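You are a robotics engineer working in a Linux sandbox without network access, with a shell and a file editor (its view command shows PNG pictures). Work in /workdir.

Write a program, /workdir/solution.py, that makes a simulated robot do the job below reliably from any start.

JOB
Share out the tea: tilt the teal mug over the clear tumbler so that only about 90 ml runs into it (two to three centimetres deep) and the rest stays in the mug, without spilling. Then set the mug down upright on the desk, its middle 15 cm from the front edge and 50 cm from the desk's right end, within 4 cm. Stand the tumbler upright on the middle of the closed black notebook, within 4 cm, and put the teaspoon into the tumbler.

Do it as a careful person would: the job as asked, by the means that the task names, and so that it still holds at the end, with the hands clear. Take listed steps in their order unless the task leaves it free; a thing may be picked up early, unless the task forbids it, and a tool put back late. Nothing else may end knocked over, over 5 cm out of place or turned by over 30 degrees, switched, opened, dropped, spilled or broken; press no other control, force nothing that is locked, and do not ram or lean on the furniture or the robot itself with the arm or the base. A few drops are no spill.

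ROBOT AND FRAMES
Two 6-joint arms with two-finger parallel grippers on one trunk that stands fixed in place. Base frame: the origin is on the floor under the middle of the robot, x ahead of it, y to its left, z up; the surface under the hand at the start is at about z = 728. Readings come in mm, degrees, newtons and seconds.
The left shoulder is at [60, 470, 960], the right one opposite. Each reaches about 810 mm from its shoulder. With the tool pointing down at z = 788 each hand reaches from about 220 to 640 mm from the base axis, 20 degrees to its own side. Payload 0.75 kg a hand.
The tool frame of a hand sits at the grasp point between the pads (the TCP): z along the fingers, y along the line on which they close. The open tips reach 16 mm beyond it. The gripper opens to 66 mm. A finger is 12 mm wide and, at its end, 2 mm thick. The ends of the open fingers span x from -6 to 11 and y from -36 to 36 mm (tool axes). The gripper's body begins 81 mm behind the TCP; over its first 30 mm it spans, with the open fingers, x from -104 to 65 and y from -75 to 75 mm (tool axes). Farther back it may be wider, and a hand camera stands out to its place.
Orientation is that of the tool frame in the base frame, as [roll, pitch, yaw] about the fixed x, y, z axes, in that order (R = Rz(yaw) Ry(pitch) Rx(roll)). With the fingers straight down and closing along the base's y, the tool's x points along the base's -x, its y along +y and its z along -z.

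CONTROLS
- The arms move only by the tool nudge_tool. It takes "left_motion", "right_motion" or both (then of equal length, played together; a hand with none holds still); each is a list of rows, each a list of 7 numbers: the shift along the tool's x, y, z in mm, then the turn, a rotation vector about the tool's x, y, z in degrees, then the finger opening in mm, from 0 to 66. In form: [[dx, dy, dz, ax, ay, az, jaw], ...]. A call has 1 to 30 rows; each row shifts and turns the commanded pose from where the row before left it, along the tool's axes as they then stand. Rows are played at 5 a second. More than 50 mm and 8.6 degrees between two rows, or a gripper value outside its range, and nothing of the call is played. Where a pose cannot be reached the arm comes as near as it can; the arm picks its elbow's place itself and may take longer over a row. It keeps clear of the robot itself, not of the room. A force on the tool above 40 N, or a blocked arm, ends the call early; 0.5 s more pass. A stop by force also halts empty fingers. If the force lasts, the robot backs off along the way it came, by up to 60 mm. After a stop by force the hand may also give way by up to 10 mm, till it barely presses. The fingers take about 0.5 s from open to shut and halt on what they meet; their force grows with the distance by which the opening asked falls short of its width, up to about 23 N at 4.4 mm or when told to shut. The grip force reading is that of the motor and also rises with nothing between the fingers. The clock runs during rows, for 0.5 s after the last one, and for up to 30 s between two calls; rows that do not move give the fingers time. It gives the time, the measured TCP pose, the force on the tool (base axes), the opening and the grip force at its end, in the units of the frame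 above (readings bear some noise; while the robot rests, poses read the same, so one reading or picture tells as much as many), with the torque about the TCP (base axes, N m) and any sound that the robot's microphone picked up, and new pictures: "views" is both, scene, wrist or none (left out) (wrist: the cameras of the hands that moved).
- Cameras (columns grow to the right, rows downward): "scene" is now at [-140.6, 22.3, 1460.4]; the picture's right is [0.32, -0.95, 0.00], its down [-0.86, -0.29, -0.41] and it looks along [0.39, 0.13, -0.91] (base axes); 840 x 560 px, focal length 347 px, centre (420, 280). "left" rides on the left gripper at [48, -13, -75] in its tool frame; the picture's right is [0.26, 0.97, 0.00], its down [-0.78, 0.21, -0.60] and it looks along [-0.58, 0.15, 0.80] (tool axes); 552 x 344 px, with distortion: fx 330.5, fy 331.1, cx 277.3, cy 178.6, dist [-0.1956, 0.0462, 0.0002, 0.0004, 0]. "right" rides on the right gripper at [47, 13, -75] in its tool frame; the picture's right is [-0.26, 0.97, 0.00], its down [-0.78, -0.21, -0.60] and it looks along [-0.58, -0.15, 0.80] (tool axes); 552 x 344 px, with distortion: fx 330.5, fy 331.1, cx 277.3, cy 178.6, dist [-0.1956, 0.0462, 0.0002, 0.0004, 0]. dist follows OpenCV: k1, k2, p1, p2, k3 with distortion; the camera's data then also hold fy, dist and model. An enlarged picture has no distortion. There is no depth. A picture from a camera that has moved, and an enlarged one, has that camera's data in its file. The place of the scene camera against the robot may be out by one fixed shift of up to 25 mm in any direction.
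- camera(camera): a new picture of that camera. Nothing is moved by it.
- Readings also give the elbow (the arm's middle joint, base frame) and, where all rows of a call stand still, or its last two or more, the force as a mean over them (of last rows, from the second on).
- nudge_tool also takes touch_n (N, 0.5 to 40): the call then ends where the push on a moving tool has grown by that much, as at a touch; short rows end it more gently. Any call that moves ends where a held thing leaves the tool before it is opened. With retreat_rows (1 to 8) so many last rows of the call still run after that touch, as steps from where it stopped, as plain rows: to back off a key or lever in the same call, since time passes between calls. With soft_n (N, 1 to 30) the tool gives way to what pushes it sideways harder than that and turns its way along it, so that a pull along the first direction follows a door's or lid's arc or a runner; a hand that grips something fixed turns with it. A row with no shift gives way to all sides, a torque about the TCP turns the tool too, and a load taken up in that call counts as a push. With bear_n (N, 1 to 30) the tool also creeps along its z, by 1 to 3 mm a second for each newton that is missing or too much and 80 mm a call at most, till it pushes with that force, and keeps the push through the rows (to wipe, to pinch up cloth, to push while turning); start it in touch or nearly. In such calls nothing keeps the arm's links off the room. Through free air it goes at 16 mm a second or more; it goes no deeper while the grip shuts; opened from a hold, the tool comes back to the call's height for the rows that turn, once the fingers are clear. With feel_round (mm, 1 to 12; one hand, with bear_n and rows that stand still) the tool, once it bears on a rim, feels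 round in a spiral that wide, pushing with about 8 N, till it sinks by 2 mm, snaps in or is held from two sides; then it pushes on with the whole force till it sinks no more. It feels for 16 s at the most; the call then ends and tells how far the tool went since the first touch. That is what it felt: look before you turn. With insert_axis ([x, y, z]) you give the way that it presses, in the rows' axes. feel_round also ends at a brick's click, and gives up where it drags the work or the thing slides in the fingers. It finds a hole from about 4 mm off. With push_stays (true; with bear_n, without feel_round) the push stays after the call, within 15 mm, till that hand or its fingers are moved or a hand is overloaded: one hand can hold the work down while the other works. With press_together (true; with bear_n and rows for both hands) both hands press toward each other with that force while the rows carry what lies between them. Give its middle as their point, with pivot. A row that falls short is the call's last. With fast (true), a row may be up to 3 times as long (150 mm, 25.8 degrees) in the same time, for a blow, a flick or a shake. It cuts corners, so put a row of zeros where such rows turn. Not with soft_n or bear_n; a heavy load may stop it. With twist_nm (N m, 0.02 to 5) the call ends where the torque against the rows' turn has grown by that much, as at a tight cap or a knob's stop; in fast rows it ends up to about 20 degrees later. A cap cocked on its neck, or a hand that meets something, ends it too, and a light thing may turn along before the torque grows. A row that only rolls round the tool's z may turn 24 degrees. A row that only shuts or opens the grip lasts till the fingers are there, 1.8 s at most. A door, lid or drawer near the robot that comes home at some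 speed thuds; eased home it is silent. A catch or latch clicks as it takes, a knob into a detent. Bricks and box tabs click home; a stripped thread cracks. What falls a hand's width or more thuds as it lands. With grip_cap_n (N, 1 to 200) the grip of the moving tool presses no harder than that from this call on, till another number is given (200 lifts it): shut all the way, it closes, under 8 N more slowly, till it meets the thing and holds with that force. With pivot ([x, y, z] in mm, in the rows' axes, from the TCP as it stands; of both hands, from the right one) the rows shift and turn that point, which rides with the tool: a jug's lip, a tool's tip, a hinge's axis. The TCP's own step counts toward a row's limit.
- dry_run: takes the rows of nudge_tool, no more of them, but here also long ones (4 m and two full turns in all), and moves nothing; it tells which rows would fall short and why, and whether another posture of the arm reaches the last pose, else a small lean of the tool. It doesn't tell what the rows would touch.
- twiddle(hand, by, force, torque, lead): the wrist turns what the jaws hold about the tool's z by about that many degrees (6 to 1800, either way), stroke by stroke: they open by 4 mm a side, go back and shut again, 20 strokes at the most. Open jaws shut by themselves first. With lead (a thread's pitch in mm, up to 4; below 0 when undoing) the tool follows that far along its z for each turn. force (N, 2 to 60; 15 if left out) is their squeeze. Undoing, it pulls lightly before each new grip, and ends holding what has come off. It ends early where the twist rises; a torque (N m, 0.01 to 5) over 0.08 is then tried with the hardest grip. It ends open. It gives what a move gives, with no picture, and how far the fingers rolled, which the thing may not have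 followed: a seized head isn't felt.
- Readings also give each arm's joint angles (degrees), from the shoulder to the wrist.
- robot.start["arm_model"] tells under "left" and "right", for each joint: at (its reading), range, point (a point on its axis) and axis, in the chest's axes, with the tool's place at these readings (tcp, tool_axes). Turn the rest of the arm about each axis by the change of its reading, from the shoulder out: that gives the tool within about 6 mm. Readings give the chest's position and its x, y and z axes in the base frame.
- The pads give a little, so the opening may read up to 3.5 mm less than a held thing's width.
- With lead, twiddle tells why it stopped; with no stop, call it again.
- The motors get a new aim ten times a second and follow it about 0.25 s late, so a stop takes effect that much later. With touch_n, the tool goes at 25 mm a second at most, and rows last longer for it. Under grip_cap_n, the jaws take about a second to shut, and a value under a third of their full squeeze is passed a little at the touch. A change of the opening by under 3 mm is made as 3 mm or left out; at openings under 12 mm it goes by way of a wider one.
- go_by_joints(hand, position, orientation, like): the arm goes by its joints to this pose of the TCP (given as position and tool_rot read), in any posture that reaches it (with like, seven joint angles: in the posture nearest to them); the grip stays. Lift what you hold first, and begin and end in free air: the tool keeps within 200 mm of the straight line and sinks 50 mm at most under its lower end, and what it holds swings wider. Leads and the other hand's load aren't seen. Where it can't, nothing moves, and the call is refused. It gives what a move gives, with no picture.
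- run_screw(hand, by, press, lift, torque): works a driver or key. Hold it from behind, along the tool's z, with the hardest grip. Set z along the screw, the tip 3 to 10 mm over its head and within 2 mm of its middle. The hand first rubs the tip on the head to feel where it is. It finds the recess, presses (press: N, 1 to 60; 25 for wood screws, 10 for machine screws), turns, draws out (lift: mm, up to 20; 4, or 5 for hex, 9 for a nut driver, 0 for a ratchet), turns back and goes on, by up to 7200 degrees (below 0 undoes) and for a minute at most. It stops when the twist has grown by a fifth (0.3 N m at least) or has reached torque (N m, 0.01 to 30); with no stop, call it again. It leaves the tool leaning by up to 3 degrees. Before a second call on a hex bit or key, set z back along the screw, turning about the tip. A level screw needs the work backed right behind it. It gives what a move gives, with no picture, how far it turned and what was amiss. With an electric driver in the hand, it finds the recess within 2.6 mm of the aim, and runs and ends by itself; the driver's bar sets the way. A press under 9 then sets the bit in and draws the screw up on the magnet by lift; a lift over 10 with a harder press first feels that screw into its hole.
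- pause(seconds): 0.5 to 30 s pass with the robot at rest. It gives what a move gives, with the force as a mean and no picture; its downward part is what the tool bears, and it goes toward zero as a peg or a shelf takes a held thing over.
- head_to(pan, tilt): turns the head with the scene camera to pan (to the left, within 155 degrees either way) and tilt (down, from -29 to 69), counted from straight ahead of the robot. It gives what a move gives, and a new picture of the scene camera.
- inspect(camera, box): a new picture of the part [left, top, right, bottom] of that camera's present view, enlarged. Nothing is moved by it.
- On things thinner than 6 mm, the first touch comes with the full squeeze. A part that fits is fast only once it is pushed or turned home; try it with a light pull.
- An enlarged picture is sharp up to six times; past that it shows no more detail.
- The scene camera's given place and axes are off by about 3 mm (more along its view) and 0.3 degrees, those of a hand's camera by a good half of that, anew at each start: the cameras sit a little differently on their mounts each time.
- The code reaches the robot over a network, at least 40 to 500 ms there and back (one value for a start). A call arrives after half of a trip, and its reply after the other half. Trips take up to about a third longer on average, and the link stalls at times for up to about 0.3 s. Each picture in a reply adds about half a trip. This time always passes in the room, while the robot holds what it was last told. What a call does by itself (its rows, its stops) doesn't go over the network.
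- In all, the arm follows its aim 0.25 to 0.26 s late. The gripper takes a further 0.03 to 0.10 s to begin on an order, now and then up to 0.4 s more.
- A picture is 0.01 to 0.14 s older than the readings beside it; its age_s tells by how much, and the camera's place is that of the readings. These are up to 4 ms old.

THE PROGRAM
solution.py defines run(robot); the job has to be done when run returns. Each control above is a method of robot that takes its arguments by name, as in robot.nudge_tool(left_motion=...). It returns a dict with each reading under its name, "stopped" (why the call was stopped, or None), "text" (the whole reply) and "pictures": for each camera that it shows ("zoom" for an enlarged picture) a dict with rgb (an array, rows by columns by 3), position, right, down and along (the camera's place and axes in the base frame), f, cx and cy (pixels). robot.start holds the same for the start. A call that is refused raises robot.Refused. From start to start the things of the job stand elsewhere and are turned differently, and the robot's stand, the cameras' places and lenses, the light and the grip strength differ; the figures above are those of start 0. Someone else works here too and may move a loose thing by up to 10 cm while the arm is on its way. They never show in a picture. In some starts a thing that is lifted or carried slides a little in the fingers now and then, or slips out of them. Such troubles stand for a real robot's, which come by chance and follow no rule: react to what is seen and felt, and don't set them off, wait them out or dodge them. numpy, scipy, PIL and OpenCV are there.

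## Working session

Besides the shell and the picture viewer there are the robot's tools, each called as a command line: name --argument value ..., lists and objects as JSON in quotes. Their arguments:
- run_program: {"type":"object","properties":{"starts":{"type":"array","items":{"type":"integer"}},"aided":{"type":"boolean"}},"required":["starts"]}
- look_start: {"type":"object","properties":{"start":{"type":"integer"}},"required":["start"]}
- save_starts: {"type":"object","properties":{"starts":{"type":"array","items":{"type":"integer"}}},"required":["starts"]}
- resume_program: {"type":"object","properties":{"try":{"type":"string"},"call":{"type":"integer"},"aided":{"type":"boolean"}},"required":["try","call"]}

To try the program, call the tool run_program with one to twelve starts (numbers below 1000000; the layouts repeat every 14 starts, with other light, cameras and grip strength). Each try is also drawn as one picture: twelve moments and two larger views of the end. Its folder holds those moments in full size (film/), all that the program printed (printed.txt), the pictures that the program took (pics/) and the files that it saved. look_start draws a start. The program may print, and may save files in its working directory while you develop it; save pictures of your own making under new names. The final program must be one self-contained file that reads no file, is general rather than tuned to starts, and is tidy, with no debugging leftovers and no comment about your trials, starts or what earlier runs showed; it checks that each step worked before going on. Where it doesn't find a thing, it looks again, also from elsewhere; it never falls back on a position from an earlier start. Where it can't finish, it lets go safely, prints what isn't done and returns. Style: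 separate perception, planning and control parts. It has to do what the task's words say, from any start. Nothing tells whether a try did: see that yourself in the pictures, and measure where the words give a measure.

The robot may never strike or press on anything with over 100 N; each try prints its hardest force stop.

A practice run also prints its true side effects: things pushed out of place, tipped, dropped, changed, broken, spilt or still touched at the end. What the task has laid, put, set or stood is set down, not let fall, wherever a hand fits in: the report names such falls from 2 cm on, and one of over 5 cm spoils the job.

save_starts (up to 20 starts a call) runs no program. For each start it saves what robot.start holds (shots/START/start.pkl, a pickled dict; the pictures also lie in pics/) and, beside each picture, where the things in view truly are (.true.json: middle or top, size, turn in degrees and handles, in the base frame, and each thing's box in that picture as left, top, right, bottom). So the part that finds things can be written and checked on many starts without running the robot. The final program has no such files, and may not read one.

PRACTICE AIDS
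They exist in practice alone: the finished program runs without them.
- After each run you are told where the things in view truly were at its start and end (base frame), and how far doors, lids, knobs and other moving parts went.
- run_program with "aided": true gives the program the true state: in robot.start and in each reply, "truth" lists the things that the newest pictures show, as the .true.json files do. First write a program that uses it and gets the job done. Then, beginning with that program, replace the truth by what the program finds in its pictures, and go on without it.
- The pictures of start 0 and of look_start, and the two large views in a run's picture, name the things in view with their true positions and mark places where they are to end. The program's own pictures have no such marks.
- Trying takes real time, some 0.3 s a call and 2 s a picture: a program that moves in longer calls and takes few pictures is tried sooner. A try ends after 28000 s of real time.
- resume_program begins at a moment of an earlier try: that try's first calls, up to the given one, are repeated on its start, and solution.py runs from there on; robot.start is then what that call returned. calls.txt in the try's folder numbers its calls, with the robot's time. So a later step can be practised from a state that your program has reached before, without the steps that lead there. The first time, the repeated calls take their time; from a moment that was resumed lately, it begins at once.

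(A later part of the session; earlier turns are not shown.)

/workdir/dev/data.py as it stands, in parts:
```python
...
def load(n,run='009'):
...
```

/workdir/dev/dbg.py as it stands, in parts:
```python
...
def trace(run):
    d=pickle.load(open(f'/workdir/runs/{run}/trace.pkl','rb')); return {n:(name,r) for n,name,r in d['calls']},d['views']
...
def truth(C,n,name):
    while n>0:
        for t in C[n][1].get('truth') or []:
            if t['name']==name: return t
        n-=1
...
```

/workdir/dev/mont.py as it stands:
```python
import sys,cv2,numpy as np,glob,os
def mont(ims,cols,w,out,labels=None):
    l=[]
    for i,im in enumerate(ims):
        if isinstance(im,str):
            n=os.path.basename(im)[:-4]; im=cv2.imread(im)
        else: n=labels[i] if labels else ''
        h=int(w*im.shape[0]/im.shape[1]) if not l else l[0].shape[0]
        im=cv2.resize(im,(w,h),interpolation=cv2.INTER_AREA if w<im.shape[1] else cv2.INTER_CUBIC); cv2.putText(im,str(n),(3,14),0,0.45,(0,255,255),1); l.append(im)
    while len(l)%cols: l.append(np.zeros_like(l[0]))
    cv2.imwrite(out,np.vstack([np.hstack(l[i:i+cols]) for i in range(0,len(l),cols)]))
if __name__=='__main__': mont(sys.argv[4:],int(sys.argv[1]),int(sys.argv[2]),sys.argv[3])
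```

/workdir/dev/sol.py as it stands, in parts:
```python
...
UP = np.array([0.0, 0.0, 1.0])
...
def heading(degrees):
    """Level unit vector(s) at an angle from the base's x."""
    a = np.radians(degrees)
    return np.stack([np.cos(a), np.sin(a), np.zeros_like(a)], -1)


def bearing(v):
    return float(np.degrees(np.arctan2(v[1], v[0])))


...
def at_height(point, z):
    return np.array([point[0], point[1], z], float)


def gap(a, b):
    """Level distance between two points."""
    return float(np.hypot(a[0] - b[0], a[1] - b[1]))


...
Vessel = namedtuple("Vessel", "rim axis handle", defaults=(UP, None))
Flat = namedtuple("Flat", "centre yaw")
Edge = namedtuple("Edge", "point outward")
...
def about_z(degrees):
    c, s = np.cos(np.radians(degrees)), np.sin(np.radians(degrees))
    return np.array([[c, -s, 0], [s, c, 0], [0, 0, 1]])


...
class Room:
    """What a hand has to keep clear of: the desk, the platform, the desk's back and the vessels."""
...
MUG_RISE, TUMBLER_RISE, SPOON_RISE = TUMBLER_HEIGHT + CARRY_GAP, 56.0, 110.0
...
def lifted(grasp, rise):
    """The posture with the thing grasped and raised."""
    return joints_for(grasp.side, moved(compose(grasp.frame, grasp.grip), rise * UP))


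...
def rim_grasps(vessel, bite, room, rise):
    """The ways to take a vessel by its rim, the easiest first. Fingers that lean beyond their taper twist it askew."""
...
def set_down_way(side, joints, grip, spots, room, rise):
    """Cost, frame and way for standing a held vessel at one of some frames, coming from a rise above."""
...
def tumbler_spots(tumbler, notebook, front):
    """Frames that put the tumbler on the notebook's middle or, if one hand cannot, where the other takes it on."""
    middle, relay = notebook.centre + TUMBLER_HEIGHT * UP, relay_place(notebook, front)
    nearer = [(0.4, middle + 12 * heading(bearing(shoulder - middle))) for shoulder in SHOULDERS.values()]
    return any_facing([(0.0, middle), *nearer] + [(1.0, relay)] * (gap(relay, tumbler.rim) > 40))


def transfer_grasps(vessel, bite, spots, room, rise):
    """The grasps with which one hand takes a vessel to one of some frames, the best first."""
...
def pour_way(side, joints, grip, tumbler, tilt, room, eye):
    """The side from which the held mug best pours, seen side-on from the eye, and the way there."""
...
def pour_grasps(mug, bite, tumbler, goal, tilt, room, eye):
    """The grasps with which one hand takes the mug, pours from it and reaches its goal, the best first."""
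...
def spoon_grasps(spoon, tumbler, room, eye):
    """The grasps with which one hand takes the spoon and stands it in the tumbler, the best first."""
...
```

run_program --starts '[50001,50002,50003,50004,50005,50006,50007]'

```text
start 50001: the program ran to its end; ended at 297 s after 163 calls; force stops 0; side effects: none; picture: runs/045_start50001/film.png
truly, at the start (base frame, mm): mug middle [301.0, -261.0, 775.0], turned 163.0 degrees; tumbler middle [352.0, -41.0, 774.0], turned -109.0 degrees; desk front top [285.0, -100.0, 728.0], turned -90.0 degrees; notebook middle [269.0, 124.0, 734.0], turned -86.0 degrees; teaspoon middle [351.0, 269.0, 735.0], turned -7.0 degrees; monitor power button middle [621.0, -215.0, 868.0], slid to -0.0 (shut 0.0, open 2.0); memory card middle [446.0, -168.0, 729.0], turned -78.0 degrees; enter key middle [484.0, -109.0, 736.0], slid to -0.0 (shut 0.0, open 2.0); usb stick middle [529.0, -172.0, 732.0], turned -105.0 degrees; keypad point key middle [484.0, -92.0, 736.0], slid to -0.0 (shut 0.0, open 2.0); keypad equals key middle [503.0, -109.0, 738.0], slid to -0.0 (shut 0.0, open 2.0); input one release tab middle [651.0, -310.0, 857.0], turned to -0.0 degrees (shut 0.0, open 30.0); keypad three key middle [503.0, -91.0, 738.0], slid to -0.0 (shut 0.0, open 2.0); keypad plus key middle [521.0, -109.0, 739.0], slid to -0.0 (shut 0.0, open 2.0); wireless mouse middle [545.0, -338.0, 752.0], turned -104.0 degrees; input one gain knob middle [646.0, -330.0, 849.0], turned to 0.0 degrees (shut 0.0, open 270.0)
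truly, at the end (base frame, mm): mug middle [296.0, -269.0, 775.0], turned -159.0 degrees; tumbler middle [279.0, 120.0, 787.0], turned -102.0 degrees; desk front top [285.0, -100.0, 728.0], turned -90.0 degrees; notebook middle [269.0, 124.0, 734.0], turned -86.0 degrees; teaspoon middle [274.0, 107.0, 808.0], turned 81.0 degrees; microfibre cloth middle [329.0, 694.0, 731.0], its own corners [[163.0, 864.0, 731.0], [161.0, 540.0, 732.0], [484.0, 532.0, 731.0], [486.0, 855.0, 733.0]], 100% lying open; condenser microphone middle [500.0, -530.0, 738.0], turned 87.0 degrees; headphone volume knob middle [618.0, -490.0, 849.0], turned to 0.0 degrees (shut 0.0, open 270.0); main volume knob middle [623.0, -461.0, 842.0], turned to 45.0 degrees (shut 0.0, open 270.0); headphone plug middle [628.0, -492.0, 822.0], turned -100.0 degrees; monitor mix knob middle [636.0, -392.0, 848.0], turned to 135.0 degrees (shut 0.0, open 270.0); wireless mouse middle [545.0, -338.0, 752.0], turned -104.0 degrees; input two gain knob middle [639.0, -373.0, 849.0], turned to 0.0 degrees (shut 0.0, open 270.0); right mouse button middle [570.0, -360.0, 762.0], slid to -0.0 (shut 0.0, open 1.0); mouse pad middle [530.0, -346.0, 729.0], turned -98.0 degrees; input two release tab middle [643.0, -352.0, 857.0], turned to -0.0 degrees (shut 0.0, open 30.0)
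truly, parts that move: monitor power button slides from 0 (shut) to 2 (open) mm: -0 at the start, -0 to -0 on the way, -0 at the end; enter key slides from 0 (shut) to 2 (open) mm: -0 at the start, -0 to -0 on the way, -0 at the end; keypad point key slides from 0 (shut) to 2 (open) mm: -0 at the start, -0 to -0 on the way, -0 at the end; keypad equals key slides from 0 (shut) to 2 (open) mm: -0 at the start, -0 to -0 on the way, -0 at the end; input one release tab turns from 0 (shut) to 30 (open) degrees: -0 at the start, -0 to -0 on the way, -0 at the end; keypad three key slides from 0 (shut) to 2 (open) mm: -0 at the start, -0 to -0 on the way, -0 at the end; keypad plus key slides from 0 (shut) to 2 (open) mm: -0 at the start, -0 to -0 on the way, -0 at the end; input one gain knob turns from 0 (shut) to 270 (open) degrees: 0 at the start, 0 to 0 on the way, 0 at the end
The tumbler holds 84 ml.
While putting the teaspoon into the tumbler: the teaspoon is not where it was.
The job is done.

start 50002: the program ran to its end; ended at 402 s after 199 calls; force stops 0; side effects: none; picture: runs/045_start50002/film.png
truly, at the start (base frame, mm): mug middle [450.0, -170.0, 775.0], turned -28.0 degrees; tumbler middle [310.0, -145.0, 774.0], turned 45.0 degrees; desk front top [385.0, -150.0, 728.0], turned -90.0 degrees; notebook middle [423.0, 63.0, 734.0], turned 102.0 degrees; teaspoon middle [438.0, 366.0, 735.0], turned 68.0 degrees; memory card middle [546.0, -218.0, 729.0], turned -78.0 degrees; monitor power button middle [721.0, -265.0, 868.0], slid to -0.0 (shut 0.0, open 2.0); usb stick middle [629.0, -222.0, 732.0], turned -105.0 degrees; wireless mouse middle [645.0, -388.0, 752.0], turned -104.0 degrees; input one release tab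 middle [751.0, -360.0, 857.0], turned to -0.0 degrees (shut 0.0, open 30.0); keypad zero key middle [583.0, -116.0, 736.0], slid to -0.0 (shut 0.0, open 2.0); input two release tab middle [743.0, -402.0, 857.0], turned to -0.0 degrees (shut 0.0, open 30.0); input one gain knob middle [746.0, -381.0, 849.0], turned to 0.0 degrees (shut 0.0, open 270.0); mouse pad middle [630.0, -396.0, 729.0], turned -98.0 degrees; left mouse button middle [677.0, -380.0, 762.0], slid to -0.0 (shut 0.0, open 1.0); input two gain knob middle [739.0, -423.0, 849.0], turned to 0.0 degrees (shut 0.0, open 270.0)
truly, at the end (base frame, mm): mug middle [395.0, -323.0, 775.0], turned -176.0 degrees; tumbler middle [421.0, 64.0, 787.0], turned -49.0 degrees; desk front top [385.0, -150.0, 728.0], turned -90.0 degrees; notebook middle [423.0, 63.0, 734.0], turned 102.0 degrees; teaspoon middle [413.0, 54.0, 808.0], turned 57.0 degrees; microfibre cloth middle [429.0, 644.0, 731.0], its own corners [[264.0, 814.0, 731.0], [261.0, 490.0, 732.0], [585.0, 482.0, 731.0], [587.0, 805.0, 733.0]], 100% lying open
truly, parts that move: monitor power button slides from 0 (shut) to 2 (open) mm: -0 at the start, -0 to -0 on the way, -0 at the end; input one release tab turns from 0 (shut) to 30 (open) degrees: -0 at the start, -0 to -0 on the way, -0 at the end; keypad zero key slides from 0 (shut) to 2 (open) mm: -0 at the start, -0 to -0 on the way, -0 at the end; input two release tab turns from 0 (shut) to 30 (open) degrees: -0 at the start, -0 to -0 on the way, -0 at the end; input one gain knob turns from 0 (shut) to 270 (open) degrees: 0 at the start, 0 to 0 on the way, 0 at the end; left mouse button slides from 0 (shut) to 1 (open) mm: -0 at the start, -0 to -0 on the way, -0 at the end; input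 two gain knob turns from 0 (shut) to 270 (open) degrees: 0 at the start, 0 to 0 on the way, 0 at the end; right speaker power switch turns from -11 (shut) to 11 (open) degrees: -11 at the start, -11 to -11 on the way, -11 at the end
The tumbler holds 82 ml.
The job is done.

start 50003: the program ran to its end; ended at 664 s after 285 calls; force stops 0; side effects: none; picture: runs/045_start50003/film.png
truly, at the start (base frame, mm): mug middle [297.0, -211.0, 775.0], turned 42.0 degrees; tumbler middle [433.0, -158.0, 774.0], turned 177.0 degrees; desk front top [378.0, -95.0, 728.0], turned -135.0 degrees; notebook middle [483.0, 35.0, 734.0], turned 38.0 degrees; teaspoon middle [639.0, 270.0, 735.0], turned 128.0 degrees; right speaker power switch middle [344.0, -603.0, 1109.0], turned to -11.0 degrees (shut -11.0, open 11.0); monitor power button middle [535.0, -415.0, 868.0], slid to -0.0 (shut 0.0, open 2.0); input two release tab middle [453.0, -527.0, 857.0], turned to -0.0 degrees (shut 0.0, open 30.0); input two gain knob middle [436.0, -538.0, 849.0], turned to 0.0 degrees (shut 0.0, open 270.0); monitor mix knob middle [420.0, -550.0, 848.0], turned to 135.0 degrees (shut 0.0, open 270.0); memory card middle [444.0, -257.0, 729.0], turned -123.0 degrees; wireless mouse middle [394.0, -448.0, 752.0], turned -149.0 degrees; left mouse button middle [422.0, -465.0, 762.0], slid to -0.0 (shut 0.0, open 1.0); right mouse button middle [396.0, -481.0, 762.0], slid to -0.0 (shut 0.0, open 1.0); scroll wheel middle [409.0, -473.0, 760.0], turned to 0.0 degrees (shut 0.0, open 360.0); usb stick middle [500.0, -319.0, 732.0], turned -150.0 degrees
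truly, at the end (base frame, mm): mug middle [285.0, -232.0, 775.0], turned 16.0 degrees; tumbler middle [486.0, 38.0, 787.0], turned -175.0 degrees; desk front top [378.0, -95.0, 728.0], turned -135.0 degrees; notebook middle [483.0, 35.0, 734.0], turned 38.0 degrees; teaspoon middle [679.0, 203.0, 735.0], turned 130.0 degrees; right speaker power switch middle [344.0, -603.0, 1109.0], turned to -11.0 degrees (shut -11.0, open 11.0); monitor mix knob middle [420.0, -550.0, 848.0], turned to 135.0 degrees (shut 0.0, open 270.0); input two release tab middle [453.0, -527.0, 857.0], turned to -0.0 degrees (shut 0.0, open 30.0); main volume knob middle [362.0, -590.0, 842.0], turned to 45.0 degrees (shut 0.0, open 270.0); headphone volume knob middle [338.0, -607.0, 849.0], turned to 0.0 degrees (shut 0.0, open 270.0); input one gain knob middle [471.0, -514.0, 849.0], turned to 0.0 degrees (shut 0.0, open 270.0); input one release tab middle [489.0, -503.0, 857.0], turned to -0.0 degrees (shut 0.0, open 30.0); headphone plug middle [344.0, -615.0, 822.0], turned -145.0 degrees; monitor power button middle [535.0, -415.0, 868.0], slid to -0.0 (shut 0.0, open 2.0); right mouse button middle [396.0, -481.0, 762.0], slid to -0.0 (shut 0.0, open 1.0); scroll wheel middle [409.0, -473.0, 760.0], turned to 0.0 degrees (shut 0.0, open 360.0)
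truly, parts that move: right speaker power switch turns from -11 (shut) to 11 (open) degrees: -11 at the start, -11 to -11 on the way, -11 at the end; monitor power button slides from 0 (shut) to 2 (open) mm: -0 at the start, -0 to -0 on the way, -0 at the end; input two release tab turns from 0 (shut) to 30 (open) degrees: -0 at the start, -0 to -0 on the way, -0 at the end; input two gain knob turns from 0 (shut) to 270 (open) degrees: 0 at the start, 0 to 0 on the way, 0 at the end; monitor mix knob turns from 0 (shut) to 270 (open) degrees: 135 at the start, 135 to 135 on the way, 135 at the end; left mouse button slides from 0 (shut) to 1 (open) mm: -0 at the start, -0 to -0 on the way, -0 at the end; right mouse button slides from 0 (shut) to 1 (open) mm: -0 at the start, -0 to -0 on the way, -0 at the end; scroll wheel turns from 0 (shut) to 360 (open) degrees: 0 at the start, 0 to 0 on the way, 0 at the end
The tumbler holds 80 ml.
While putting the teaspoon into the tumbler: the teaspoon is not where it was.
While putting the teaspoon into the tumbler: no hand can move the teaspoon as it needs to.
While putting the teaspoon into the tumbler: no hand can move the teaspoon as it needs to.
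While putting the teaspoon into the tumbler: the teaspoon is not to be found.
While putting the teaspoon into the tumbler: no hand can move the teaspoon as it needs to.
While putting the teaspoon into the tumbler: no hand can move the teaspoon as it needs to.
While putting the teaspoon into the tumbler: no hand can move the teaspoon as it needs to.
While putting the teaspoon into the tumbler: no hand can move the teaspoon as it needs to.
While putting the teaspoon into the tumbler: no hand can move the teaspoon as it needs to.
While putting the teaspoon into the tumbler: no hand can move the teaspoon as it needs to.
While putting the teaspoon into the tumbler: no hand can move the teaspoon as it needs to.
While putting the teaspoon into the tumbler: no hand can move the teaspoon as it needs to.
While putting the teaspoon into the tumbler: no hand can move the teaspoon as it needs to.
While putting the teaspoon into the tumbler: no hand can move the teaspoon as it needs to.
While putting the teaspoon into the tumbler: no hand can move the teaspoon as it needs to.
Not done: putting the teaspoon into the tumbler

start 50004: the program ran to its end; ended at 253 s after 145 calls; force stops 0; side effects: none; picture: runs/045_start50004/film.png
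truly, at the start (base frame, mm): mug middle [359.0, -246.0, 775.0], turned 139.0 degrees; tumbler middle [323.0, -74.0, 774.0], turned -174.0 degrees; desk front top [335.0, -100.0, 728.0], turned -90.0 degrees; notebook middle [357.0, 96.0, 734.0], turned 108.0 degrees; teaspoon middle [411.0, 294.0, 735.0], turned -72.0 degrees; memory card middle [496.0, -168.0, 729.0], turned -78.0 degrees; enter key middle [534.0, -110.0, 736.0], slid to -0.0 (shut 0.0, open 2.0); keypad point key middle [534.0, -92.0, 736.0], slid to -0.0 (shut 0.0, open 2.0); monitor power button middle [671.0, -215.0, 868.0], slid to -0.0 (shut 0.0, open 2.0); altgr key middle [530.0, 73.0, 736.0], slid to -0.0 (shut 0.0, open 2.0); space bar middle [529.0, 143.0, 736.0], slid to -0.0 (shut 0.0, open 2.0); monitor screen middle [709.0, 80.0, 1051.0], turned to -0.0 degrees (shut 0.0, open 12.0); keypad zero key middle [533.0, -66.0, 736.0], slid to -0.0 (shut 0.0, open 2.0); keypad equals key middle [553.0, -109.0, 738.0], slid to -0.0 (shut 0.0, open 2.0); menu key middle [531.0, 50.0, 736.0], slid to -0.0 (shut 0.0, open 2.0); keypad three key middle [552.0, -92.0, 738.0], slid to -0.0 (shut 0.0, open 2.0)
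truly, at the end (base frame, mm): mug middle [355.0, -276.0, 775.0], turned -174.0 degrees; tumbler middle [351.0, 82.0, 787.0], turned 180.0 degrees; desk front top [335.0, -100.0, 728.0], turned -90.0 degrees; notebook middle [357.0, 96.0, 734.0], turned 108.0 degrees; teaspoon middle [343.0, 73.0, 808.0], turned 46.0 degrees; microfibre cloth middle [379.0, 694.0, 731.0], its own corners [[214.0, 864.0, 731.0], [212.0, 540.0, 732.0], [535.0, 532.0, 731.0], [537.0, 855.0, 733.0]], 100% lying open; condenser microphone middle [550.0, -530.0, 738.0], turned 87.0 degrees; headphone volume knob middle [668.0, -490.0, 849.0], turned to 0.0 degrees (shut 0.0, open 270.0); wireless mouse middle [595.0, -338.0, 752.0], turned -104.0 degrees; main volume knob middle [673.0, -461.0, 842.0], turned to 45.0 degrees (shut 0.0, open 270.0); mouse pad middle [580.0, -346.0, 729.0], turned -98.0 degrees; right mouse button middle [619.0, -360.0, 762.0], slid to -0.0 (shut 0.0, open 1.0); headphone plug middle [678.0, -492.0, 822.0], turned -100.0 degrees; monitor mix knob middle [686.0, -392.0, 848.0], turned to 135.0 degrees (shut 0.0, open 270.0)
truly, parts that move: enter key slides from 0 (shut) to 2 (open) mm: -0 at the start, -0 to -0 on the way, -0 at the end; keypad point key slides from 0 (shut) to 2 (open) mm: -0 at the start, -0 to -0 on the way, -0 at the end; monitor power button slides from 0 (shut) to 2 (open) mm: -0 at the start, -0 to -0 on the way, -0 at the end; altgr key slides from 0 (shut) to 2 (open) mm: -0 at the start, -0 to -0 on the way, -0 at the end; space bar slides from 0 (shut) to 2 (open) mm: -0 at the start, -0 to -0 on the way, -0 at the end; monitor screen turns from 0 (shut) to 12 (open) degrees: -0 at the start, -0 to -0 on the way, -0 at the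 end; keypad zero key slides from 0 (shut) to 2 (open) mm: -0 at the start, -0 to -0 on the way, -0 at the end; keypad equals key slides from 0 (shut) to 2 (open) mm: -0 at the start, -0 to -0 on the way, -0 at the end
The tumbler holds 83 ml.
The job is done.

start 50005: the program ran to its end; ended at 293 s after 156 calls; force stops 0; side effects: none; picture: runs/045_start50005/film.png
truly, at the start (base frame, mm): mug middle [297.0, -190.0, 775.0], turned 62.0 degrees; tumbler middle [305.0, -33.0, 774.0], turned -82.0 degrees; desk front top [335.0, -100.0, 728.0], turned -90.0 degrees; notebook middle [385.0, 107.0, 734.0], turned -90.0 degrees; teaspoon middle [311.0, 321.0, 735.0], turned 77.0 degrees; space bar middle [529.0, 143.0, 736.0], slid to -0.0 (shut 0.0, open 2.0); alt key middle [528.0, 213.0, 736.0], slid to -0.0 (shut 0.0, open 2.0); altgr key middle [530.0, 74.0, 736.0], slid to -0.0 (shut 0.0, open 2.0); b key middle [547.0, 152.0, 738.0], slid to -0.0 (shut 0.0, open 2.0); opt key middle [527.0, 235.0, 736.0], slid to -0.0 (shut 0.0, open 2.0); n key middle [548.0, 135.0, 738.0], slid to -0.0 (shut 0.0, open 2.0); v key middle [547.0, 170.0, 738.0], slid to -0.0 (shut 0.0, open 2.0); m key middle [548.0, 117.0, 738.0], slid to -0.0 (shut 0.0, open 2.0); c key middle [547.0, 187.0, 738.0], slid to -0.0 (shut 0.0, open 2.0); comma key middle [549.0, 100.0, 738.0], slid to -0.0 (shut 0.0, open 2.0); x key middle [546.0, 205.0, 738.0], slid to -0.0 (shut 0.0, open 2.0)
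truly, at the end (base frame, mm): mug middle [350.0, -266.0, 775.0], turned 142.0 degrees; tumbler middle [382.0, 110.0, 787.0], turned -76.0 degrees; desk front top [335.0, -100.0, 728.0], turned -90.0 degrees; notebook middle [385.0, 107.0, 734.0], turned -90.0 degrees; teaspoon middle [376.0, 98.0, 808.0], turned 47.0 degrees; microfibre cloth middle [379.0, 694.0, 731.0], its own corners [[213.0, 864.0, 731.0], [211.0, 540.0, 732.0], [534.0, 532.0, 731.0], [536.0, 855.0, 733.0]], 100% lying open; condenser microphone middle [550.0, -530.0, 738.0], turned 87.0 degrees; headphone volume knob middle [668.0, -490.0, 849.0], turned to 0.0 degrees (shut 0.0, open 270.0); wireless mouse middle [595.0, -338.0, 752.0], turned -104.0 degrees; main volume knob middle [673.0, -461.0, 842.0], turned to 45.0 degrees (shut 0.0, open 270.0); mouse pad middle [580.0, -346.0, 729.0], turned -98.0 degrees; right mouse button middle [620.0, -360.0, 762.0], slid to -0.0 (shut 0.0, open 1.0); headphone plug middle [678.0, -492.0, 822.0], turned -100.0 degrees; monitor mix knob middle [686.0, -392.0, 848.0], turned to 135.0 degrees (shut 0.0, open 270.0)
truly, parts that move: space bar slides from 0 (shut) to 2 (open) mm: -0 at the start, -0 to -0 on the way, -0 at the end; alt key slides from 0 (shut) to 2 (open) mm: -0 at the start, -0 to -0 on the way, -0 at the end; altgr key slides from 0 (shut) to 2 (open) mm: -0 at the start, -0 to -0 on the way, -0 at the end; b key slides from 0 (shut) to 2 (open) mm: -0 at the start, -0 to -0 on the way, -0 at the end; opt key slides from 0 (shut) to 2 (open) mm: -0 at the start, -0 to -0 on the way, -0 at the end; n key slides from 0 (shut) to 2 (open) mm: -0 at the start, -0 to -0 on the way, -0 at the end; v key slides from 0 (shut) to 2 (open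) mm: -0 at the start, -0 to -0 on the way, -0 at the end; m key slides from 0 (shut) to 2 (open) mm: -0 at the start, -0 to -0 on the way, -0 at the end
The tumbler holds 86 ml.
The job is done.

start 50006: the program ran to its end; ended at 306 s after 147 calls; force stops 0; side effects: none; picture: runs/045_start50006/film.png
truly, at the start (base frame, mm): mug middle [294.0, -145.0, 775.0], turned 61.0 degrees; tumbler middle [379.0, 14.0, 774.0], turned 138.0 degrees; desk front top [335.0, -50.0, 728.0], turned -90.0 degrees; notebook middle [323.0, 187.0, 734.0], turned 74.0 degrees; teaspoon middle [269.0, 402.0, 735.0], turned 129.0 degrees; memory card middle [496.0, -118.0, 729.0], turned -78.0 degrees; monitor screen middle [709.0, 130.0, 1051.0], turned to -0.0 degrees (shut 0.0, open 12.0); space bar middle [529.0, 193.0, 736.0], slid to -0.0 (shut 0.0, open 2.0); enter key middle [534.0, -59.0, 736.0], slid to -0.0 (shut 0.0, open 2.0); keypad point key middle [534.0, -42.0, 736.0], slid to -0.0 (shut 0.0, open 2.0); altgr key middle [530.0, 124.0, 736.0], slid to -0.0 (shut 0.0, open 2.0); keypad zero key middle [533.0, -15.0, 736.0], slid to -0.0 (shut 0.0, open 2.0); menu key middle [531.0, 100.0, 736.0], slid to -0.0 (shut 0.0, open 2.0); m key middle [548.0, 167.0, 738.0], slid to -0.0 (shut 0.0, open 2.0); n key middle [548.0, 185.0, 738.0], slid to -0.0 (shut 0.0, open 2.0); comma key middle [549.0, 150.0, 738.0], slid to -0.0 (shut 0.0, open 2.0)
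truly, at the end (base frame, mm): mug middle [356.0, -227.0, 775.0], turned -172.0 degrees; tumbler middle [325.0, 187.0, 787.0], turned 141.0 degrees; desk front top [335.0, -50.0, 728.0], turned -90.0 degrees; notebook middle [323.0, 187.0, 734.0], turned 74.0 degrees; teaspoon middle [313.0, 184.0, 808.0], turned 15.0 degrees; microfibre cloth middle [379.0, 744.0, 731.0], its own corners [[213.0, 914.0, 731.0], [211.0, 590.0, 732.0], [534.0, 582.0, 731.0], [536.0, 905.0, 733.0]], 100% lying open; condenser microphone middle [550.0, -480.0, 738.0], turned 87.0 degrees; headphone volume knob middle [668.0, -440.0, 849.0], turned to 0.0 degrees (shut 0.0, open 270.0); main volume knob middle [673.0, -411.0, 842.0], turned to 45.0 degrees (shut 0.0, open 270.0); headphone plug middle [678.0, -442.0, 822.0], turned -100.0 degrees; ctrl key middle [527.0, 308.0, 736.0], slid to -0.0 (shut 0.0, open 2.0)
truly, parts that move: monitor screen turns from 0 (shut) to 12 (open) degrees: -0 at the start, -0 to -0 on the way, -0 at the end; space bar slides from 0 (shut) to 2 (open) mm: -0 at the start, -0 to -0 on the way, -0 at the end; enter key slides from 0 (shut) to 2 (open) mm: -0 at the start, -0 to -0 on the way, -0 at the end; keypad point key slides from 0 (shut) to 2 (open) mm: -0 at the start, -0 to -0 on the way, -0 at the end; altgr key slides from 0 (shut) to 2 (open) mm: -0 at the start, -0 to -0 on the way, -0 at the end; keypad zero key slides from 0 (shut) to 2 (open) mm: -0 at the start, -0 to -0 on the way, -0 at the end; menu key slides from 0 (shut) to 2 (open) mm: -0 at the start, -0 to -0 on the way, -0 at the end; m key slides from 0 (shut) to 2 (open) mm: -0 at the start, -0 to -0 on the way, -0 at the end
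The tumbler holds 82 ml.
The job is done.

start 50007: the program ran to its end; ended at 290 s after 154 calls; force stops 0; side effects: none; picture: runs/045_start50007/film.png
truly, at the start (base frame, mm): mug middle [348.0, -197.0, 775.0], turned -139.0 degrees; tumbler middle [315.0, -60.0, 774.0], turned -8.0 degrees; desk front top [335.0, -100.0, 728.0], turned -90.0 degrees; notebook middle [391.0, 122.0, 734.0], turned -92.0 degrees; teaspoon middle [343.0, 312.0, 735.0], turned -136.0 degrees; altgr key middle [530.0, 74.0, 736.0], slid to -0.0 (shut 0.0, open 2.0); menu key middle [531.0, 50.0, 736.0], slid to -0.0 (shut 0.0, open 2.0); right ctrl key middle [531.0, 27.0, 736.0], slid to -0.0 (shut 0.0, open 2.0); space bar middle [529.0, 143.0, 736.0], slid to -0.0 (shut 0.0, open 2.0); left key middle [532.0, 1.0, 736.0], slid to -0.0 (shut 0.0, open 2.0); point key middle [549.0, 82.0, 738.0], slid to -0.0 (shut 0.0, open 2.0); down key middle [532.0, -16.0, 736.0], slid to -0.0 (shut 0.0, open 2.0); slash key middle [549.0, 64.0, 738.0], slid to -0.0 (shut 0.0, open 2.0); comma key middle [549.0, 100.0, 738.0], slid to -0.0 (shut 0.0, open 2.0); m key middle [548.0, 117.0, 738.0], slid to -0.0 (shut 0.0, open 2.0); right shift key middle [550.0, 36.0, 738.0], slid to -0.0 (shut 0.0, open 2.0)
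truly, at the end (base frame, mm): mug middle [364.0, -267.0, 775.0], turned -14.0 degrees; tumbler middle [389.0, 116.0, 787.0], turned -14.0 degrees; desk front top [335.0, -100.0, 728.0], turned -90.0 degrees; notebook middle [391.0, 122.0, 734.0], turned -92.0 degrees; teaspoon middle [379.0, 108.0, 808.0], turned 46.0 degrees; microfibre cloth middle [379.0, 694.0, 731.0], its own corners [[213.0, 864.0, 731.0], [211.0, 540.0, 732.0], [534.0, 532.0, 731.0], [536.0, 855.0, 733.0]], 100% lying open; condenser microphone middle [550.0, -530.0, 738.0], turned 87.0 degrees; headphone volume knob middle [668.0, -490.0, 849.0], turned to 0.0 degrees (shut 0.0, open 270.0); wireless mouse middle [595.0, -338.0, 752.0], turned -104.0 degrees; main volume knob middle [673.0, -461.0, 842.0], turned to 45.0 degrees (shut 0.0, open 270.0); mouse pad middle [580.0, -346.0, 729.0], turned -98.0 degrees; right mouse button middle [620.0, -360.0, 762.0], slid to -0.0 (shut 0.0, open 1.0); headphone plug middle [678.0, -492.0, 822.0], turned -100.0 degrees; monitor mix knob middle [686.0, -392.0, 848.0], turned to 135.0 degrees (shut 0.0, open 270.0)
truly, parts that move: altgr key slides from 0 (shut) to 2 (open) mm: -0 at the start, -0 to -0 on the way, -0 at the end; menu key slides from 0 (shut) to 2 (open) mm: -0 at the start, -0 to -0 on the way, -0 at the end; right ctrl key slides from 0 (shut) to 2 (open) mm: -0 at the start, -0 to -0 on the way, -0 at the end; space bar slides from 0 (shut) to 2 (open) mm: -0 at the start, -0 to -0 on the way, -0 at the end; left key slides from 0 (shut) to 2 (open) mm: -0 at the start, -0 to -0 on the way, -0 at the end; point key slides from 0 (shut) to 2 (open) mm: -0 at the start, -0 to -0 on the way, -0 at the end; down key slides from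 0 (shut) to 2 (open) mm: -0 at the start, -0 to -0 on the way, -0 at the end; slash key slides from 0 (shut) to 2 (open) mm: -0 at the start, -0 to -0 on the way, -0 at the end
The tumbler holds 83 ml.
The job is done.
```

```bash
cd /workdir/dev; cat t70.py | head -50; ls ../shots | tr '\n' ' '; ls ../shots/9; python - <<'EOF'
import json,glob
f=glob.glob('/workdir/shots/9/**/*scene*.true.json',recursive=True); print(f); t=json.load(open(f[0])); print(type(t), [ (x['name']) for x in (t if isinstance(t,list) else t['things'])][:60])
EOF
grep -h 'holds' ../runs/03[3-9]*/printed.txt ../runs/045*/printed.txt | awk '{print $4}' | sort -n | tr '\n' ' '; grep -l 'SHOULDERS' t*.py | tr '\n' ' '
```

```text
from dbg import *
import importlib.util,sys
sp=importlib.util.spec_from_file_location('old','good_v28.py'); old=importlib.util.module_from_spec(sp); sp.loader.exec_module(old)
eye=np.array([-140,15,1465.])
cases=[]
for d in sorted(glob.glob('../runs/0[23]*/log.txt')):
    import re
    L=open(d).read()
    m=re.search(r'find_tumbler_on: rim\[(.*?)\].*\nput_spoon.*\n.*find_spoon: \[(.*?)\] yaw (\S+)',L); g=re.search(r'  goal \[(.*?)\]',L)
    if m and g:
        k=int(re.search(r'start(\d+)',d).group(1))%14
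        if k not in [c[0] for c in cases]: cases.append((k,np.array(m.group(1).split(),float),np.array(m.group(2).split(),float),float(m.group(3)),np.array(g.group(1).split(),float)))
cases.sort(key=lambda c:c[0])
cases+=[(5,np.array([361,90,831.7]),np.array([284.5,326,728]),315,np.array([405,-270,728.])),(5,np.array([361,90,831.7]),np.array([270.8,328,728]),346,np.array([405,-270,728.]))]
pickle.dump(cases,open('spoon_cases.pkl','wb'))
for k,t,s,yaw,goal in cases:
    o=[]
    for M in (old,sol):
        out=180 if k!=9 else 145
        tum=Vessel(t); room=M.Room(Edge(goal+150*heading(out),out),[tum,Vessel(at_height(goal,824),UP,180)])
        G=M.spoon_grasps(Flat(s,yaw),tum,room,eye)
        if not G: o.append('none'); continue
        g=G[0]; c,f,sl,way=M.spoon_way(g.side,M.lifted(g,SPOON_RISE),g.grip,tum,room,eye); e=spoon_entry(tum,f,sl)
        o.append('lean %3.0f facing %3d slope %d cost %.2f gap %.0f rise %.0f'%(np.degrees(np.arcsin(g.grip.axes[0,2])),f,sl,c,sight_gap(eye,e.position+e.axes@BOWL,compose(e,g.grip)),rise_over_rim(compose(spoon_frame(tum,f,sl),g.grip),tum)))
    print(k,t[:2],s[:2],yaw,*o,sep=' | ')
0 1 10 1009 11 12 13 14 15 16 2 23 28 3 37 4 5 51 6 7 8 9 pics
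start.pkl
['/workdir/shots/9/pics/000_scene.true.json']
<class 'dict'> ['mug', 'tumbler', 'desk front', 'notebook', 'teaspoon', 'right speaker power switch', 'monitor power button', 'input two release tab', 'input one gain knob', 'input two gain knob', 'monitor mix knob', 'left mouse button', 'memory card', 'wireless mouse', 'scroll wheel', 'right mouse button']
63 63 73 80 80 80 81 82 82 82 83 83 84 85 85 85 85 85 85 86 86 87 87 88 88 88 89 89 90 90 90 90 91 92 92 93 93 94 97 99 t26.py t30.py 
```

```bash
cd /workdir/dev; python - <<'EOF'
from dbg import *
C,V=trace('044_start110'); print(truth(C,100,'tumbler')); print(truth(C,100,'mug'))
for k in range(14):
    t=json.load(open(f'/workdir/shots/{k}/pics/000_scene.true.json'))['things']
    print(k,[(x['name'],x.get('centre') or x.get('top'),x.get('yaw')) for x in t if x['name'] in('mug','tumbler','notebook','teaspoon','desk front')])
EOF
for f in ../runs/03[3-9]*/printed.txt ../runs/045*/printed.txt; do grep holds $f | awk '{printf "%s ", $4}'; echo -n "| "; done; echo; cat t30.py | head -40
```

```text
{'name': 'tumbler', 'centre': [301.0, 119.0, 807.0], 'size': [80.0, 78.0, 92.0], 'yaw': 137.0, 'tilt': 1, 'foot_top_z': [759.0, 854.0]}
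{'name': 'mug', 'centre': [358.0, -225.0, 775.0], 'size': [116.0, 78.0, 95.0], 'yaw': -173.0, 'tilt': 0, 'foot_top_z': [728.0, 823.0], 'handles': [[305.0, -232.0, 783.0]]}
0 [('mug', [378.0, -285.0, 775.0], -93.0), ('tumbler', [289.0, -140.0, 774.0], -37.0), ('desk front', [335.0, -100.0, 728.0], -90.0), ('notebook', [371.0, 76.0, 734.0], 149.0), ('teaspoon', [320.0, 323.0, 735.0], -180.0)]
1 [('mug', [431.0, -298.0, 775.0], 80.0), ('tumbler', [395.0, -136.0, 774.0], 73.0), ('desk front', [385.0, -150.0, 728.0], -90.0), ('notebook', [344.0, 60.0, 734.0], -81.0), ('teaspoon', [392.0, 299.0, 735.0], -111.0)]
2 [('mug', [302.0, -214.0, 775.0], 112.0), ('tumbler', [307.0, -40.0, 774.0], 133.0), ('desk front', [335.0, -100.0, 728.0], -90.0), ('notebook', [383.0, 137.0, 734.0], -100.0), ('teaspoon', [364.0, 315.0, 735.0], 103.0)]
3 [('mug', [407.0, -176.0, 775.0], 176.0), ('tumbler', [445.0, -37.0, 774.0], 7.0), ('desk front', [385.0, -100.0, 728.0], -90.0), ('notebook', [378.0, 135.0, 734.0], 93.0), ('teaspoon', [452.0, 296.0, 735.0], -56.0)]
4 [('mug', [366.0, -262.0, 775.0], -95.0), ('tumbler', [286.0, -134.0, 774.0], 113.0), ('desk front', [335.0, -100.0, 728.0], -90.0), ('notebook', [387.0, 112.0, 734.0], -180.0), ('teaspoon', [308.0, 350.0, 735.0], -27.0)]
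5 [('mug', [446.0, -212.0, 775.0], 86.0), ('tumbler', [338.0, -93.0, 774.0], -162.0), ('desk front', [385.0, -100.0, 728.0], -90.0), ('notebook', [360.0, 96.0, 734.0], -82.0), ('teaspoon', [289.0, 328.0, 735.0], -66.0)]
6 [('mug', [345.0, -184.0, 775.0], 23.0), ('tumbler', [331.0, -39.0, 774.0], 104.0), ('desk front', [335.0, -150.0, 728.0], -90.0), ('notebook', [392.0, 122.0, 734.0], 92.0), ('teaspoon', [297.0, 301.0, 735.0], -107.0)]
7 [('mug', [301.0, -261.0, 775.0], 163.0), ('tumbler', [352.0, -41.0, 774.0], -109.0), ('desk front', [285.0, -100.0, 728.0], -90.0), ('notebook', [269.0, 124.0, 734.0], -86.0), ('teaspoon', [351.0, 269.0, 735.0], -7.0)]
8 [('mug', [450.0, -170.0, 775.0], -28.0), ('tumbler', [310.0, -145.0, 774.0], 45.0), ('desk front', [385.0, -150.0, 728.0], -90.0), ('notebook', [423.0, 63.0, 734.0], 102.0), ('teaspoon', [438.0, 366.0, 735.0], 68.0)]
9 [('mug', [297.0, -211.0, 775.0], 41.0), ('tumbler', [433.0, -158.0, 774.0], 177.0), ('desk front', [378.0, -95.0, 728.0], -135.0), ('notebook', [483.0, 35.0, 734.0], 38.0), ('teaspoon', [639.0, 270.0, 735.0], 128.0)]
10 [('mug', [359.0, -246.0, 775.0], 139.0), ('tumbler', [323.0, -74.0, 774.0], -174.0), ('desk front', [335.0, -100.0, 728.0], -90.0), ('notebook', [357.0, 96.0, 734.0], 108.0), ('teaspoon', [411.0, 294.0, 735.0], -72.0)]
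11 [('mug', [297.0, -190.0, 775.0], 62.0), ('tumbler', [305.0, -33.0, 774.0], -82.0), ('desk front', [335.0, -100.0, 728.0], -90.0), ('notebook', [385.0, 107.0, 734.0], -90.0), ('teaspoon', [311.0, 321.0, 735.0], 77.0)]
12 [('mug', [294.0, -145.0, 775.0], 61.0), ('tumbler', [379.0, 14.0, 774.0], 138.0), ('desk front', [335.0, -50.0, 728.0], -90.0), ('notebook', [323.0, 187.0, 734.0], 74.0), ('teaspoon', [269.0, 402.0, 735.0], 129.0)]
13 [('mug', [348.0, -197.0, 775.0], -139.0), ('tumbler', [315.0, -60.0, 774.0], -8.0), ('desk front', [335.0, -100.0, 728.0], -90.0), ('notebook', [391.0, 122.0, 734.0], -92.0), ('teaspoon', [343.0, 312.0, 735.0], -136.0)]
86 | 85 | 87 | 85 | 87 | 80 | 90 | 85 | 88 | 93 | 85 | 99 | 88 | 63 94 | 90 | 97 | 93 | 80 | 90 | 73 82 | 89 | 85 | 88 | 81 | 92 | 91 | 92 | 90 | | | 89 | 63 85 | 84 | 82 | 80 | 83 | 86 | 82 | 83 | 
from sol import *
import time
front=Edge(np.array([378,-95,728.])+130*heading(135),135.)
tumbler=Vessel(np.array([481,46,DESK+13+TUMBLER_HEIGHT])); mug=Vessel(np.array([262,-235,DESK+96.]),UP,55.)
room=Room(front,[mug,tumbler]); eye=np.array([-140,22,1460.])
for c,yaw in (((639,270),128),((656,283),125)):
    spoon=Flat(np.array([*c,DESK]),yaw)
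    print(c)
    grasps=[]
    for side, lean, askew in product(SHOULDERS, (20, 10, 0, -10, -20, -30,-40), (0, -7, 7, -14, 14)):
        grasp = Grasp(side, upright(spoon.centre, spoon.yaw + askew), spoon_grip(lean))
        cost = posture_cost(side, compose(grasp.frame, grasp.grip), room, SPOON_RISE)
        if np.isfinite(cost):
            way = spoon_way(grasp.side, lifted(grasp, SPOON_RISE), grasp.grip, tumbler, room, eye)
            print(side,lean,askew,round(cost,2),joints_for(side,compose(grasp.frame, grasp.grip)).round(),way and (round(way[0],2),way[1],way[2]))
```

```bash
cd /workdir/dev; cat > t84.py <<'EOF'
from sol import *
import sol,json,sys,time
np.set_printoptions(precision=0,suppress=True)
eye=np.array([-140,15,1462.])
def layout(k):
    t={x['name']:x for x in json.load(open(f'/workdir/shots/{k}/pics/000_scene.true.json'))['things']}
    if 'desk front' not in t: raise SystemExit(k)
    d=np.array(t['desk front'].get('centre') or t['desk front']['top'],float); y=t['desk front']['yaw']
    fw=heading(y+90); front=Edge(d-130*fw,y-90); goal=d+20*fw+170*heading(y)
    m=t['mug']; h=bearing(np.array(m['handles'][0])-m['centre']) if m.get('handles') else m['yaw']
    mug=Vessel(at_height(np.array(m['centre'])-19*heading(h),824),UP,h)
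    return front,goal,mug,Vessel(at_height(t['tumbler']['centre'],818.7)),Flat(at_height(t['notebook']['centre'],741),t['notebook']['yaw']),Flat(at_height(t['teaspoon']['centre'],728),t['teaspoon']['yaw'])
def inland(front,p): return (front.point-p)@heading(front.outward)
def beside(nb,p):
    a,b,_=np.abs((p-nb.centre)@about_z(nb.yaw)); return max(a-105,b-77)
if __name__=='__main__':
  what=sys.argv[1].split(',')
  for k in range(14):
    front,goal,mug,tum,nb,sp=layout(k); placed=Vessel(at_height(goal,824),UP,front.outward); t0=time.time()
    out={}
    for a in range(0,360,45):
        s=95*heading(a)
        if 'spoon' in what:
            p=Flat(sp.centre+s,sp.yaw); ends=[p.centre+x*heading(p.yaw) for x in(-70,0,70)]
            if 20<inland(front,p.centre) and max(inland(front,e) for e in ends)<310 and min(beside(nb,e) for e in ends)>0:
                t=Vessel(nb.centre+90.7*UP); out.setdefault('spoon',[]).append((a,bool(spoon_grasps(p,t,Room(front,[placed,t]),eye))))
        if 'notebook' in what:
            n=Flat(nb.centre+s,nb.yaw)
            if 60<inland(front,n.centre)<230 and beside(n,tum.rim)>36:
                room=Room(front,[placed]); G=transfer_grasps(tum,44,tumbler_spots(tum,n,front),room,TUMBLER_RISE); ok=bool(G)
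                if ok:
                    g=G[0]; fr=set_down_way(g.side,lifted(g,TUMBLER_RISE),g.grip,tumbler_spots(tum,n,front),room,TUMBLER_RISE)[1]
                    if gap(fr.position,n.centre)>20:
                        t2=Vessel(fr.position); ok=bool(transfer_grasps(t2,44,tumbler_spots(t2,n,front),room,TUMBLER_RISE))
                t=Vessel(n.centre+90.7*UP)
                out.setdefault('notebook',[]).append((a,ok)); out.setdefault('nb-spoon',[]).append((a,bool(spoon_grasps(sp,t,Room(front,[placed,t]),eye))))
        for name in('mug','tumbler'):
            if name in what:
                m,t=(mug._replace(rim=mug.rim+s),tum) if name=='mug' else (mug,Vessel(tum.rim+s)); p=m.rim if name=='mug' else t.rim
                if 40<inland(front,p)<275 and gap(m.rim,t.rim)>85 and gap(m.rim+60*heading(m.handle),t.rim)>55 and beside(nb,p)>36 and p[0]>222:
                    out.setdefault(name,[]).append((a,bool(pour_grasps(m,38,t,goal,35,Room(front,[t]),eye))))
                    if name=='tumbler' and gap(t.rim,goal)>90:
                        out.setdefault('transfer',[]).append((a,bool(transfer_grasps(t,44,tumbler_spots(t,nb,front),Room(front,[placed]),TUMBLER_RISE))))
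    print(k,{n:(len(v),[a for a,ok in v if not ok]) for n,v in out.items()},round(time.time()-t0),flush=True)
EOF
export OMP_NUM_THREADS=1 OPENBLAS_NUM_THREADS=1; (timeout 550 python t84.py spoon,notebook > /tmp/o1 2>&1 & timeout 550 python t84.py mug,tumbler > /tmp/o2 2>&1; wait); cat /tmp/o1 /tmp/o2
```

```text
0 {'spoon': (8, []), 'notebook': (5, []), 'nb-spoon': (5, [])} 36
1 {'spoon': (7, []), 'notebook': (3, []), 'nb-spoon': (3, [])} 21
2 {'spoon': (5, []), 'notebook': (3, []), 'nb-spoon': (3, [])} 17
3 {'notebook': (3, []), 'nb-spoon': (3, []), 'spoon': (5, [])} 19
4 {'spoon': (7, []), 'notebook': (5, []), 'nb-spoon': (5, [])} 20
5 {'spoon': (3, []), 'notebook': (3, []), 'nb-spoon': (3, [])} 17
6 {'spoon': (6, []), 'notebook': (3, []), 'nb-spoon': (3, [])} 23
7 {'notebook': (3, []), 'nb-spoon': (3, []), 'spoon': (3, [])} 12
8 {'spoon': (8, []), 'notebook': (4, []), 'nb-spoon': (4, [])} 23
9 {'spoon': (5, [0, 45, 315]), 'notebook': (3, []), 'nb-spoon': (3, [])} 7
10 {'spoon': (6, []), 'notebook': (4, []), 'nb-spoon': (4, [])} 18
11 {'spoon': (6, [135, 225]), 'notebook': (2, []), 'nb-spoon': (2, [])} 10
12 {'spoon': (4, []), 'notebook': (3, []), 'nb-spoon': (3, [90])} 11
13 {'spoon': (6, []), 'notebook': (3, []), 'nb-spoon': (3, [])} 16
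0 {'mug': (7, []), 'tumbler': (4, []), 'transfer': (3, [])} 36
1 {'mug': (7, []), 'tumbler': (5, []), 'transfer': (5, [])} 32
2 {'mug': (4, []), 'tumbler': (2, []), 'transfer': (2, [])} 17
3 {'mug': (7, []), 'tumbler': (4, [45]), 'transfer': (4, [])} 25
4 {'mug': (6, []), 'tumbler': (3, []), 'transfer': (3, [])} 26
5 {'tumbler': (2, []), 'transfer': (2, []), 'mug': (6, [])} 19
6 {'mug': (6, []), 'tumbler': (4, []), 'transfer': (4, [])} 18
7 {'mug': (8, []), 'tumbler': (5, []), 'transfer': (5, [])} 23
8 {'mug': (5, []), 'tumbler': (2, []), 'transfer': (2, [])} 14
9 {'mug': (3, []), 'tumbler': (1, []), 'transfer': (1, [])} 8
10 {'mug': (7, []), 'tumbler': (4, []), 'transfer': (4, [])} 20
11 {'mug': (4, []), 'tumbler': (1, []), 'transfer': (1, [])} 11
12 {'mug': (5, []), 'tumbler': (6, [0, 45]), 'transfer': (6, [])} 16
13 {'mug': (6, []), 'tumbler': (3, []), 'transfer': (3, [])} 15
```

```bash
cd /workdir/runs; for r in 027_start113 027_start118; do echo $r; grep -B2 -A14 'STOPPED' $r/log.txt | grep -E 'STOPPED| l n=|find_spoon|find_tumbler_on' | cut -c1-120 | tail -8; grep 'find_spoon' $r/log.txt | cut -c1-90; done; for r in 030_start309 033_start316; do echo $r; grep -n -B1 -i 'left the tool' $r/calls.txt | cut -c1-200; done; head -5 033_start316/calls.txt | cut -c1-200
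```

```text
027_start113
STOPPED stopped in row 9 (left hand): the held thing left the tool; the commanded pose is now the measured one | 284.5
  [145] l n=13 at [423.2 280.3 830.5] err [  0.1   1.6 -22.6] w=0.0 t=284
  [146] l n=3 at [423.7 282.4 830.2] err [0.5 1.8 0.2] w=31.9 t=286
  [147] l n=10 at [422.9 283.1 919.1] err [-0.8  0.7  1.1] w=31.9 t=289
  [148] l n=19 at [ 383.1  425.1 1000.3] err [-2.   1.3  0.9] w=31.9 t=293
  [149] l n=19 at [ 291.5  520.1 1050.5] err [-1.1  0.7  1.4] w=31.9 t=298
  [153] find_tumbler_on: rim[351.   63.4 831.7] tilt 0.0@0 hNone q=0.81 pic=153
  [154] find_spoon: [409.  242.1 728. ] yaw 247 q=1.00 m=0.86 pic=154
  [128] find_spoon: [394.2 302.4 728. ] yaw 250 q=1.00 m=0.79 pic=128
  [132] find_spoon: [387.6 303.5 728. ] yaw 247 q=0.84 m=0.75 pic=132
  [134] find_spoon: [404.8 245.1 728. ] yaw 245 q=0.64 m=0.52 pic=134
  [154] find_spoon: [409.  242.1 728. ] yaw 247 q=1.00 m=0.86 pic=154
  [158] find_spoon: [405.8 245.7 728. ] yaw 244 q=0.73 m=0.75 pic=158
  [160] find_spoon: [404.  238.8 728. ] yaw 243 q=0.80 m=0.74 pic=160
027_start118
STOPPED stopped in row 7 (left hand): the held thing left the tool; the commanded pose is now the measured one | 237.9
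  [126] l n=13 at [312.3 338.9 805. ] err [  4.3   1.7 -51.1] w=0.0 t=238
  [127] l n=3 at [313.2 342.7 804.1] err [ 0.7  3.6 -0.4] w=31.9 t=239
  [128] l n=13 at [312.6 344.3 921.1] err [-0.6  1.6  3.1] w=31.9 t=242
  [129] l n=18 at [323.9 434.6 987.1] err [-1.  -1.2  1.1] w=31.9 t=247
  [130] l n=18 at [ 291.5  520.7 1049.9] err [-1.1  1.3  0.8] w=31.9 t=251
  [134] find_tumbler_on: rim[397.1 118.2 831.7] tilt 0.0@0 hNone q=0.71 pic=134
  [135] find_spoon: [303.8 303.6 728. ] yaw 253 q=0.91 m=0.87 pic=135
  [111] find_spoon: [300.8 300.  728. ] yaw 254 q=0.90 m=0.84 pic=111
  [115] find_spoon: [293.3 304.8 728. ] yaw 249 q=0.81 m=0.77 pic=115
  [117] find_spoon: [294.2 302.2 728. ] yaw 249 q=0.74 m=0.76 pic=117
  [135] find_spoon: [303.8 303.6 728. ] yaw 253 q=0.91 m=0.87 pic=135
  [139] find_spoon: [295.9 308.4 728. ] yaw 248 q=0.81 m=0.80 pic=139
  [141] find_spoon: [297.4 305.7 728. ] yaw 248 q=0.85 m=0.77 pic=141
030_start309
033_start316
1 5.8 s nudge_tool
2 9.7 s nudge_tool
3 11.3 s head_to
4 12.2 s inspect
5 12.8 s inspect
```

```bash
cd /workdir/dev; cat > t85.py <<'EOF'
from t84 import *
front,goal,mug,tum,nb,sp=layout(3)
G=[g for c,g in rim_grasps(mug,38,Room(front,[tum]),MUG_RISE) if g.side=='right'][:12]
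print('     ',*['%5d'%y for y in range(150,-451,-60)])
for x in range(540,229,-50):
    row=[]
    for y in range(150,-451,-60):
        t=Vessel(np.array([x,y,818.7])); W=[pour_way('right',lifted(g,MUG_RISE),g.grip,t,35,Room(Edge(front.point,front.outward),[t]),eye) for g in G[:5]]
        W=[w[0] for w in W if w]; row.append('%5.1f'%min(W) if W else '    -')
    print('%5d'%x,*row,flush=True)
EOF
time python t85.py
```

```text
        150    90    30   -30   -90  -150  -210  -270  -330  -390  -450
  540     -     -     -     -   7.2   1.8   0.7   0.6   0.6   0.6   0.7
  490     -     -     -   6.3   1.3   0.6   0.6   0.6   0.6   0.5   0.5
  440     -     -     -   1.7   0.6   0.6   0.6   0.6   0.6   0.6   0.6
  390     -     -   3.1   0.8   0.7   0.7   0.7   0.7   0.7   0.6   0.6
  340     -     -   1.3   0.7   0.7   0.8   0.8   0.8   0.8   0.7   0.6
  290     -   3.9   0.8   0.8   0.8   0.9   0.9   0.9   0.9   0.8   0.7
  240     -   2.2   0.8   0.9   1.0   1.1   1.2   1.2   1.3   1.3   0.8
real	0m14.965s
user	0m15.025s
sys	0m0.092s
```

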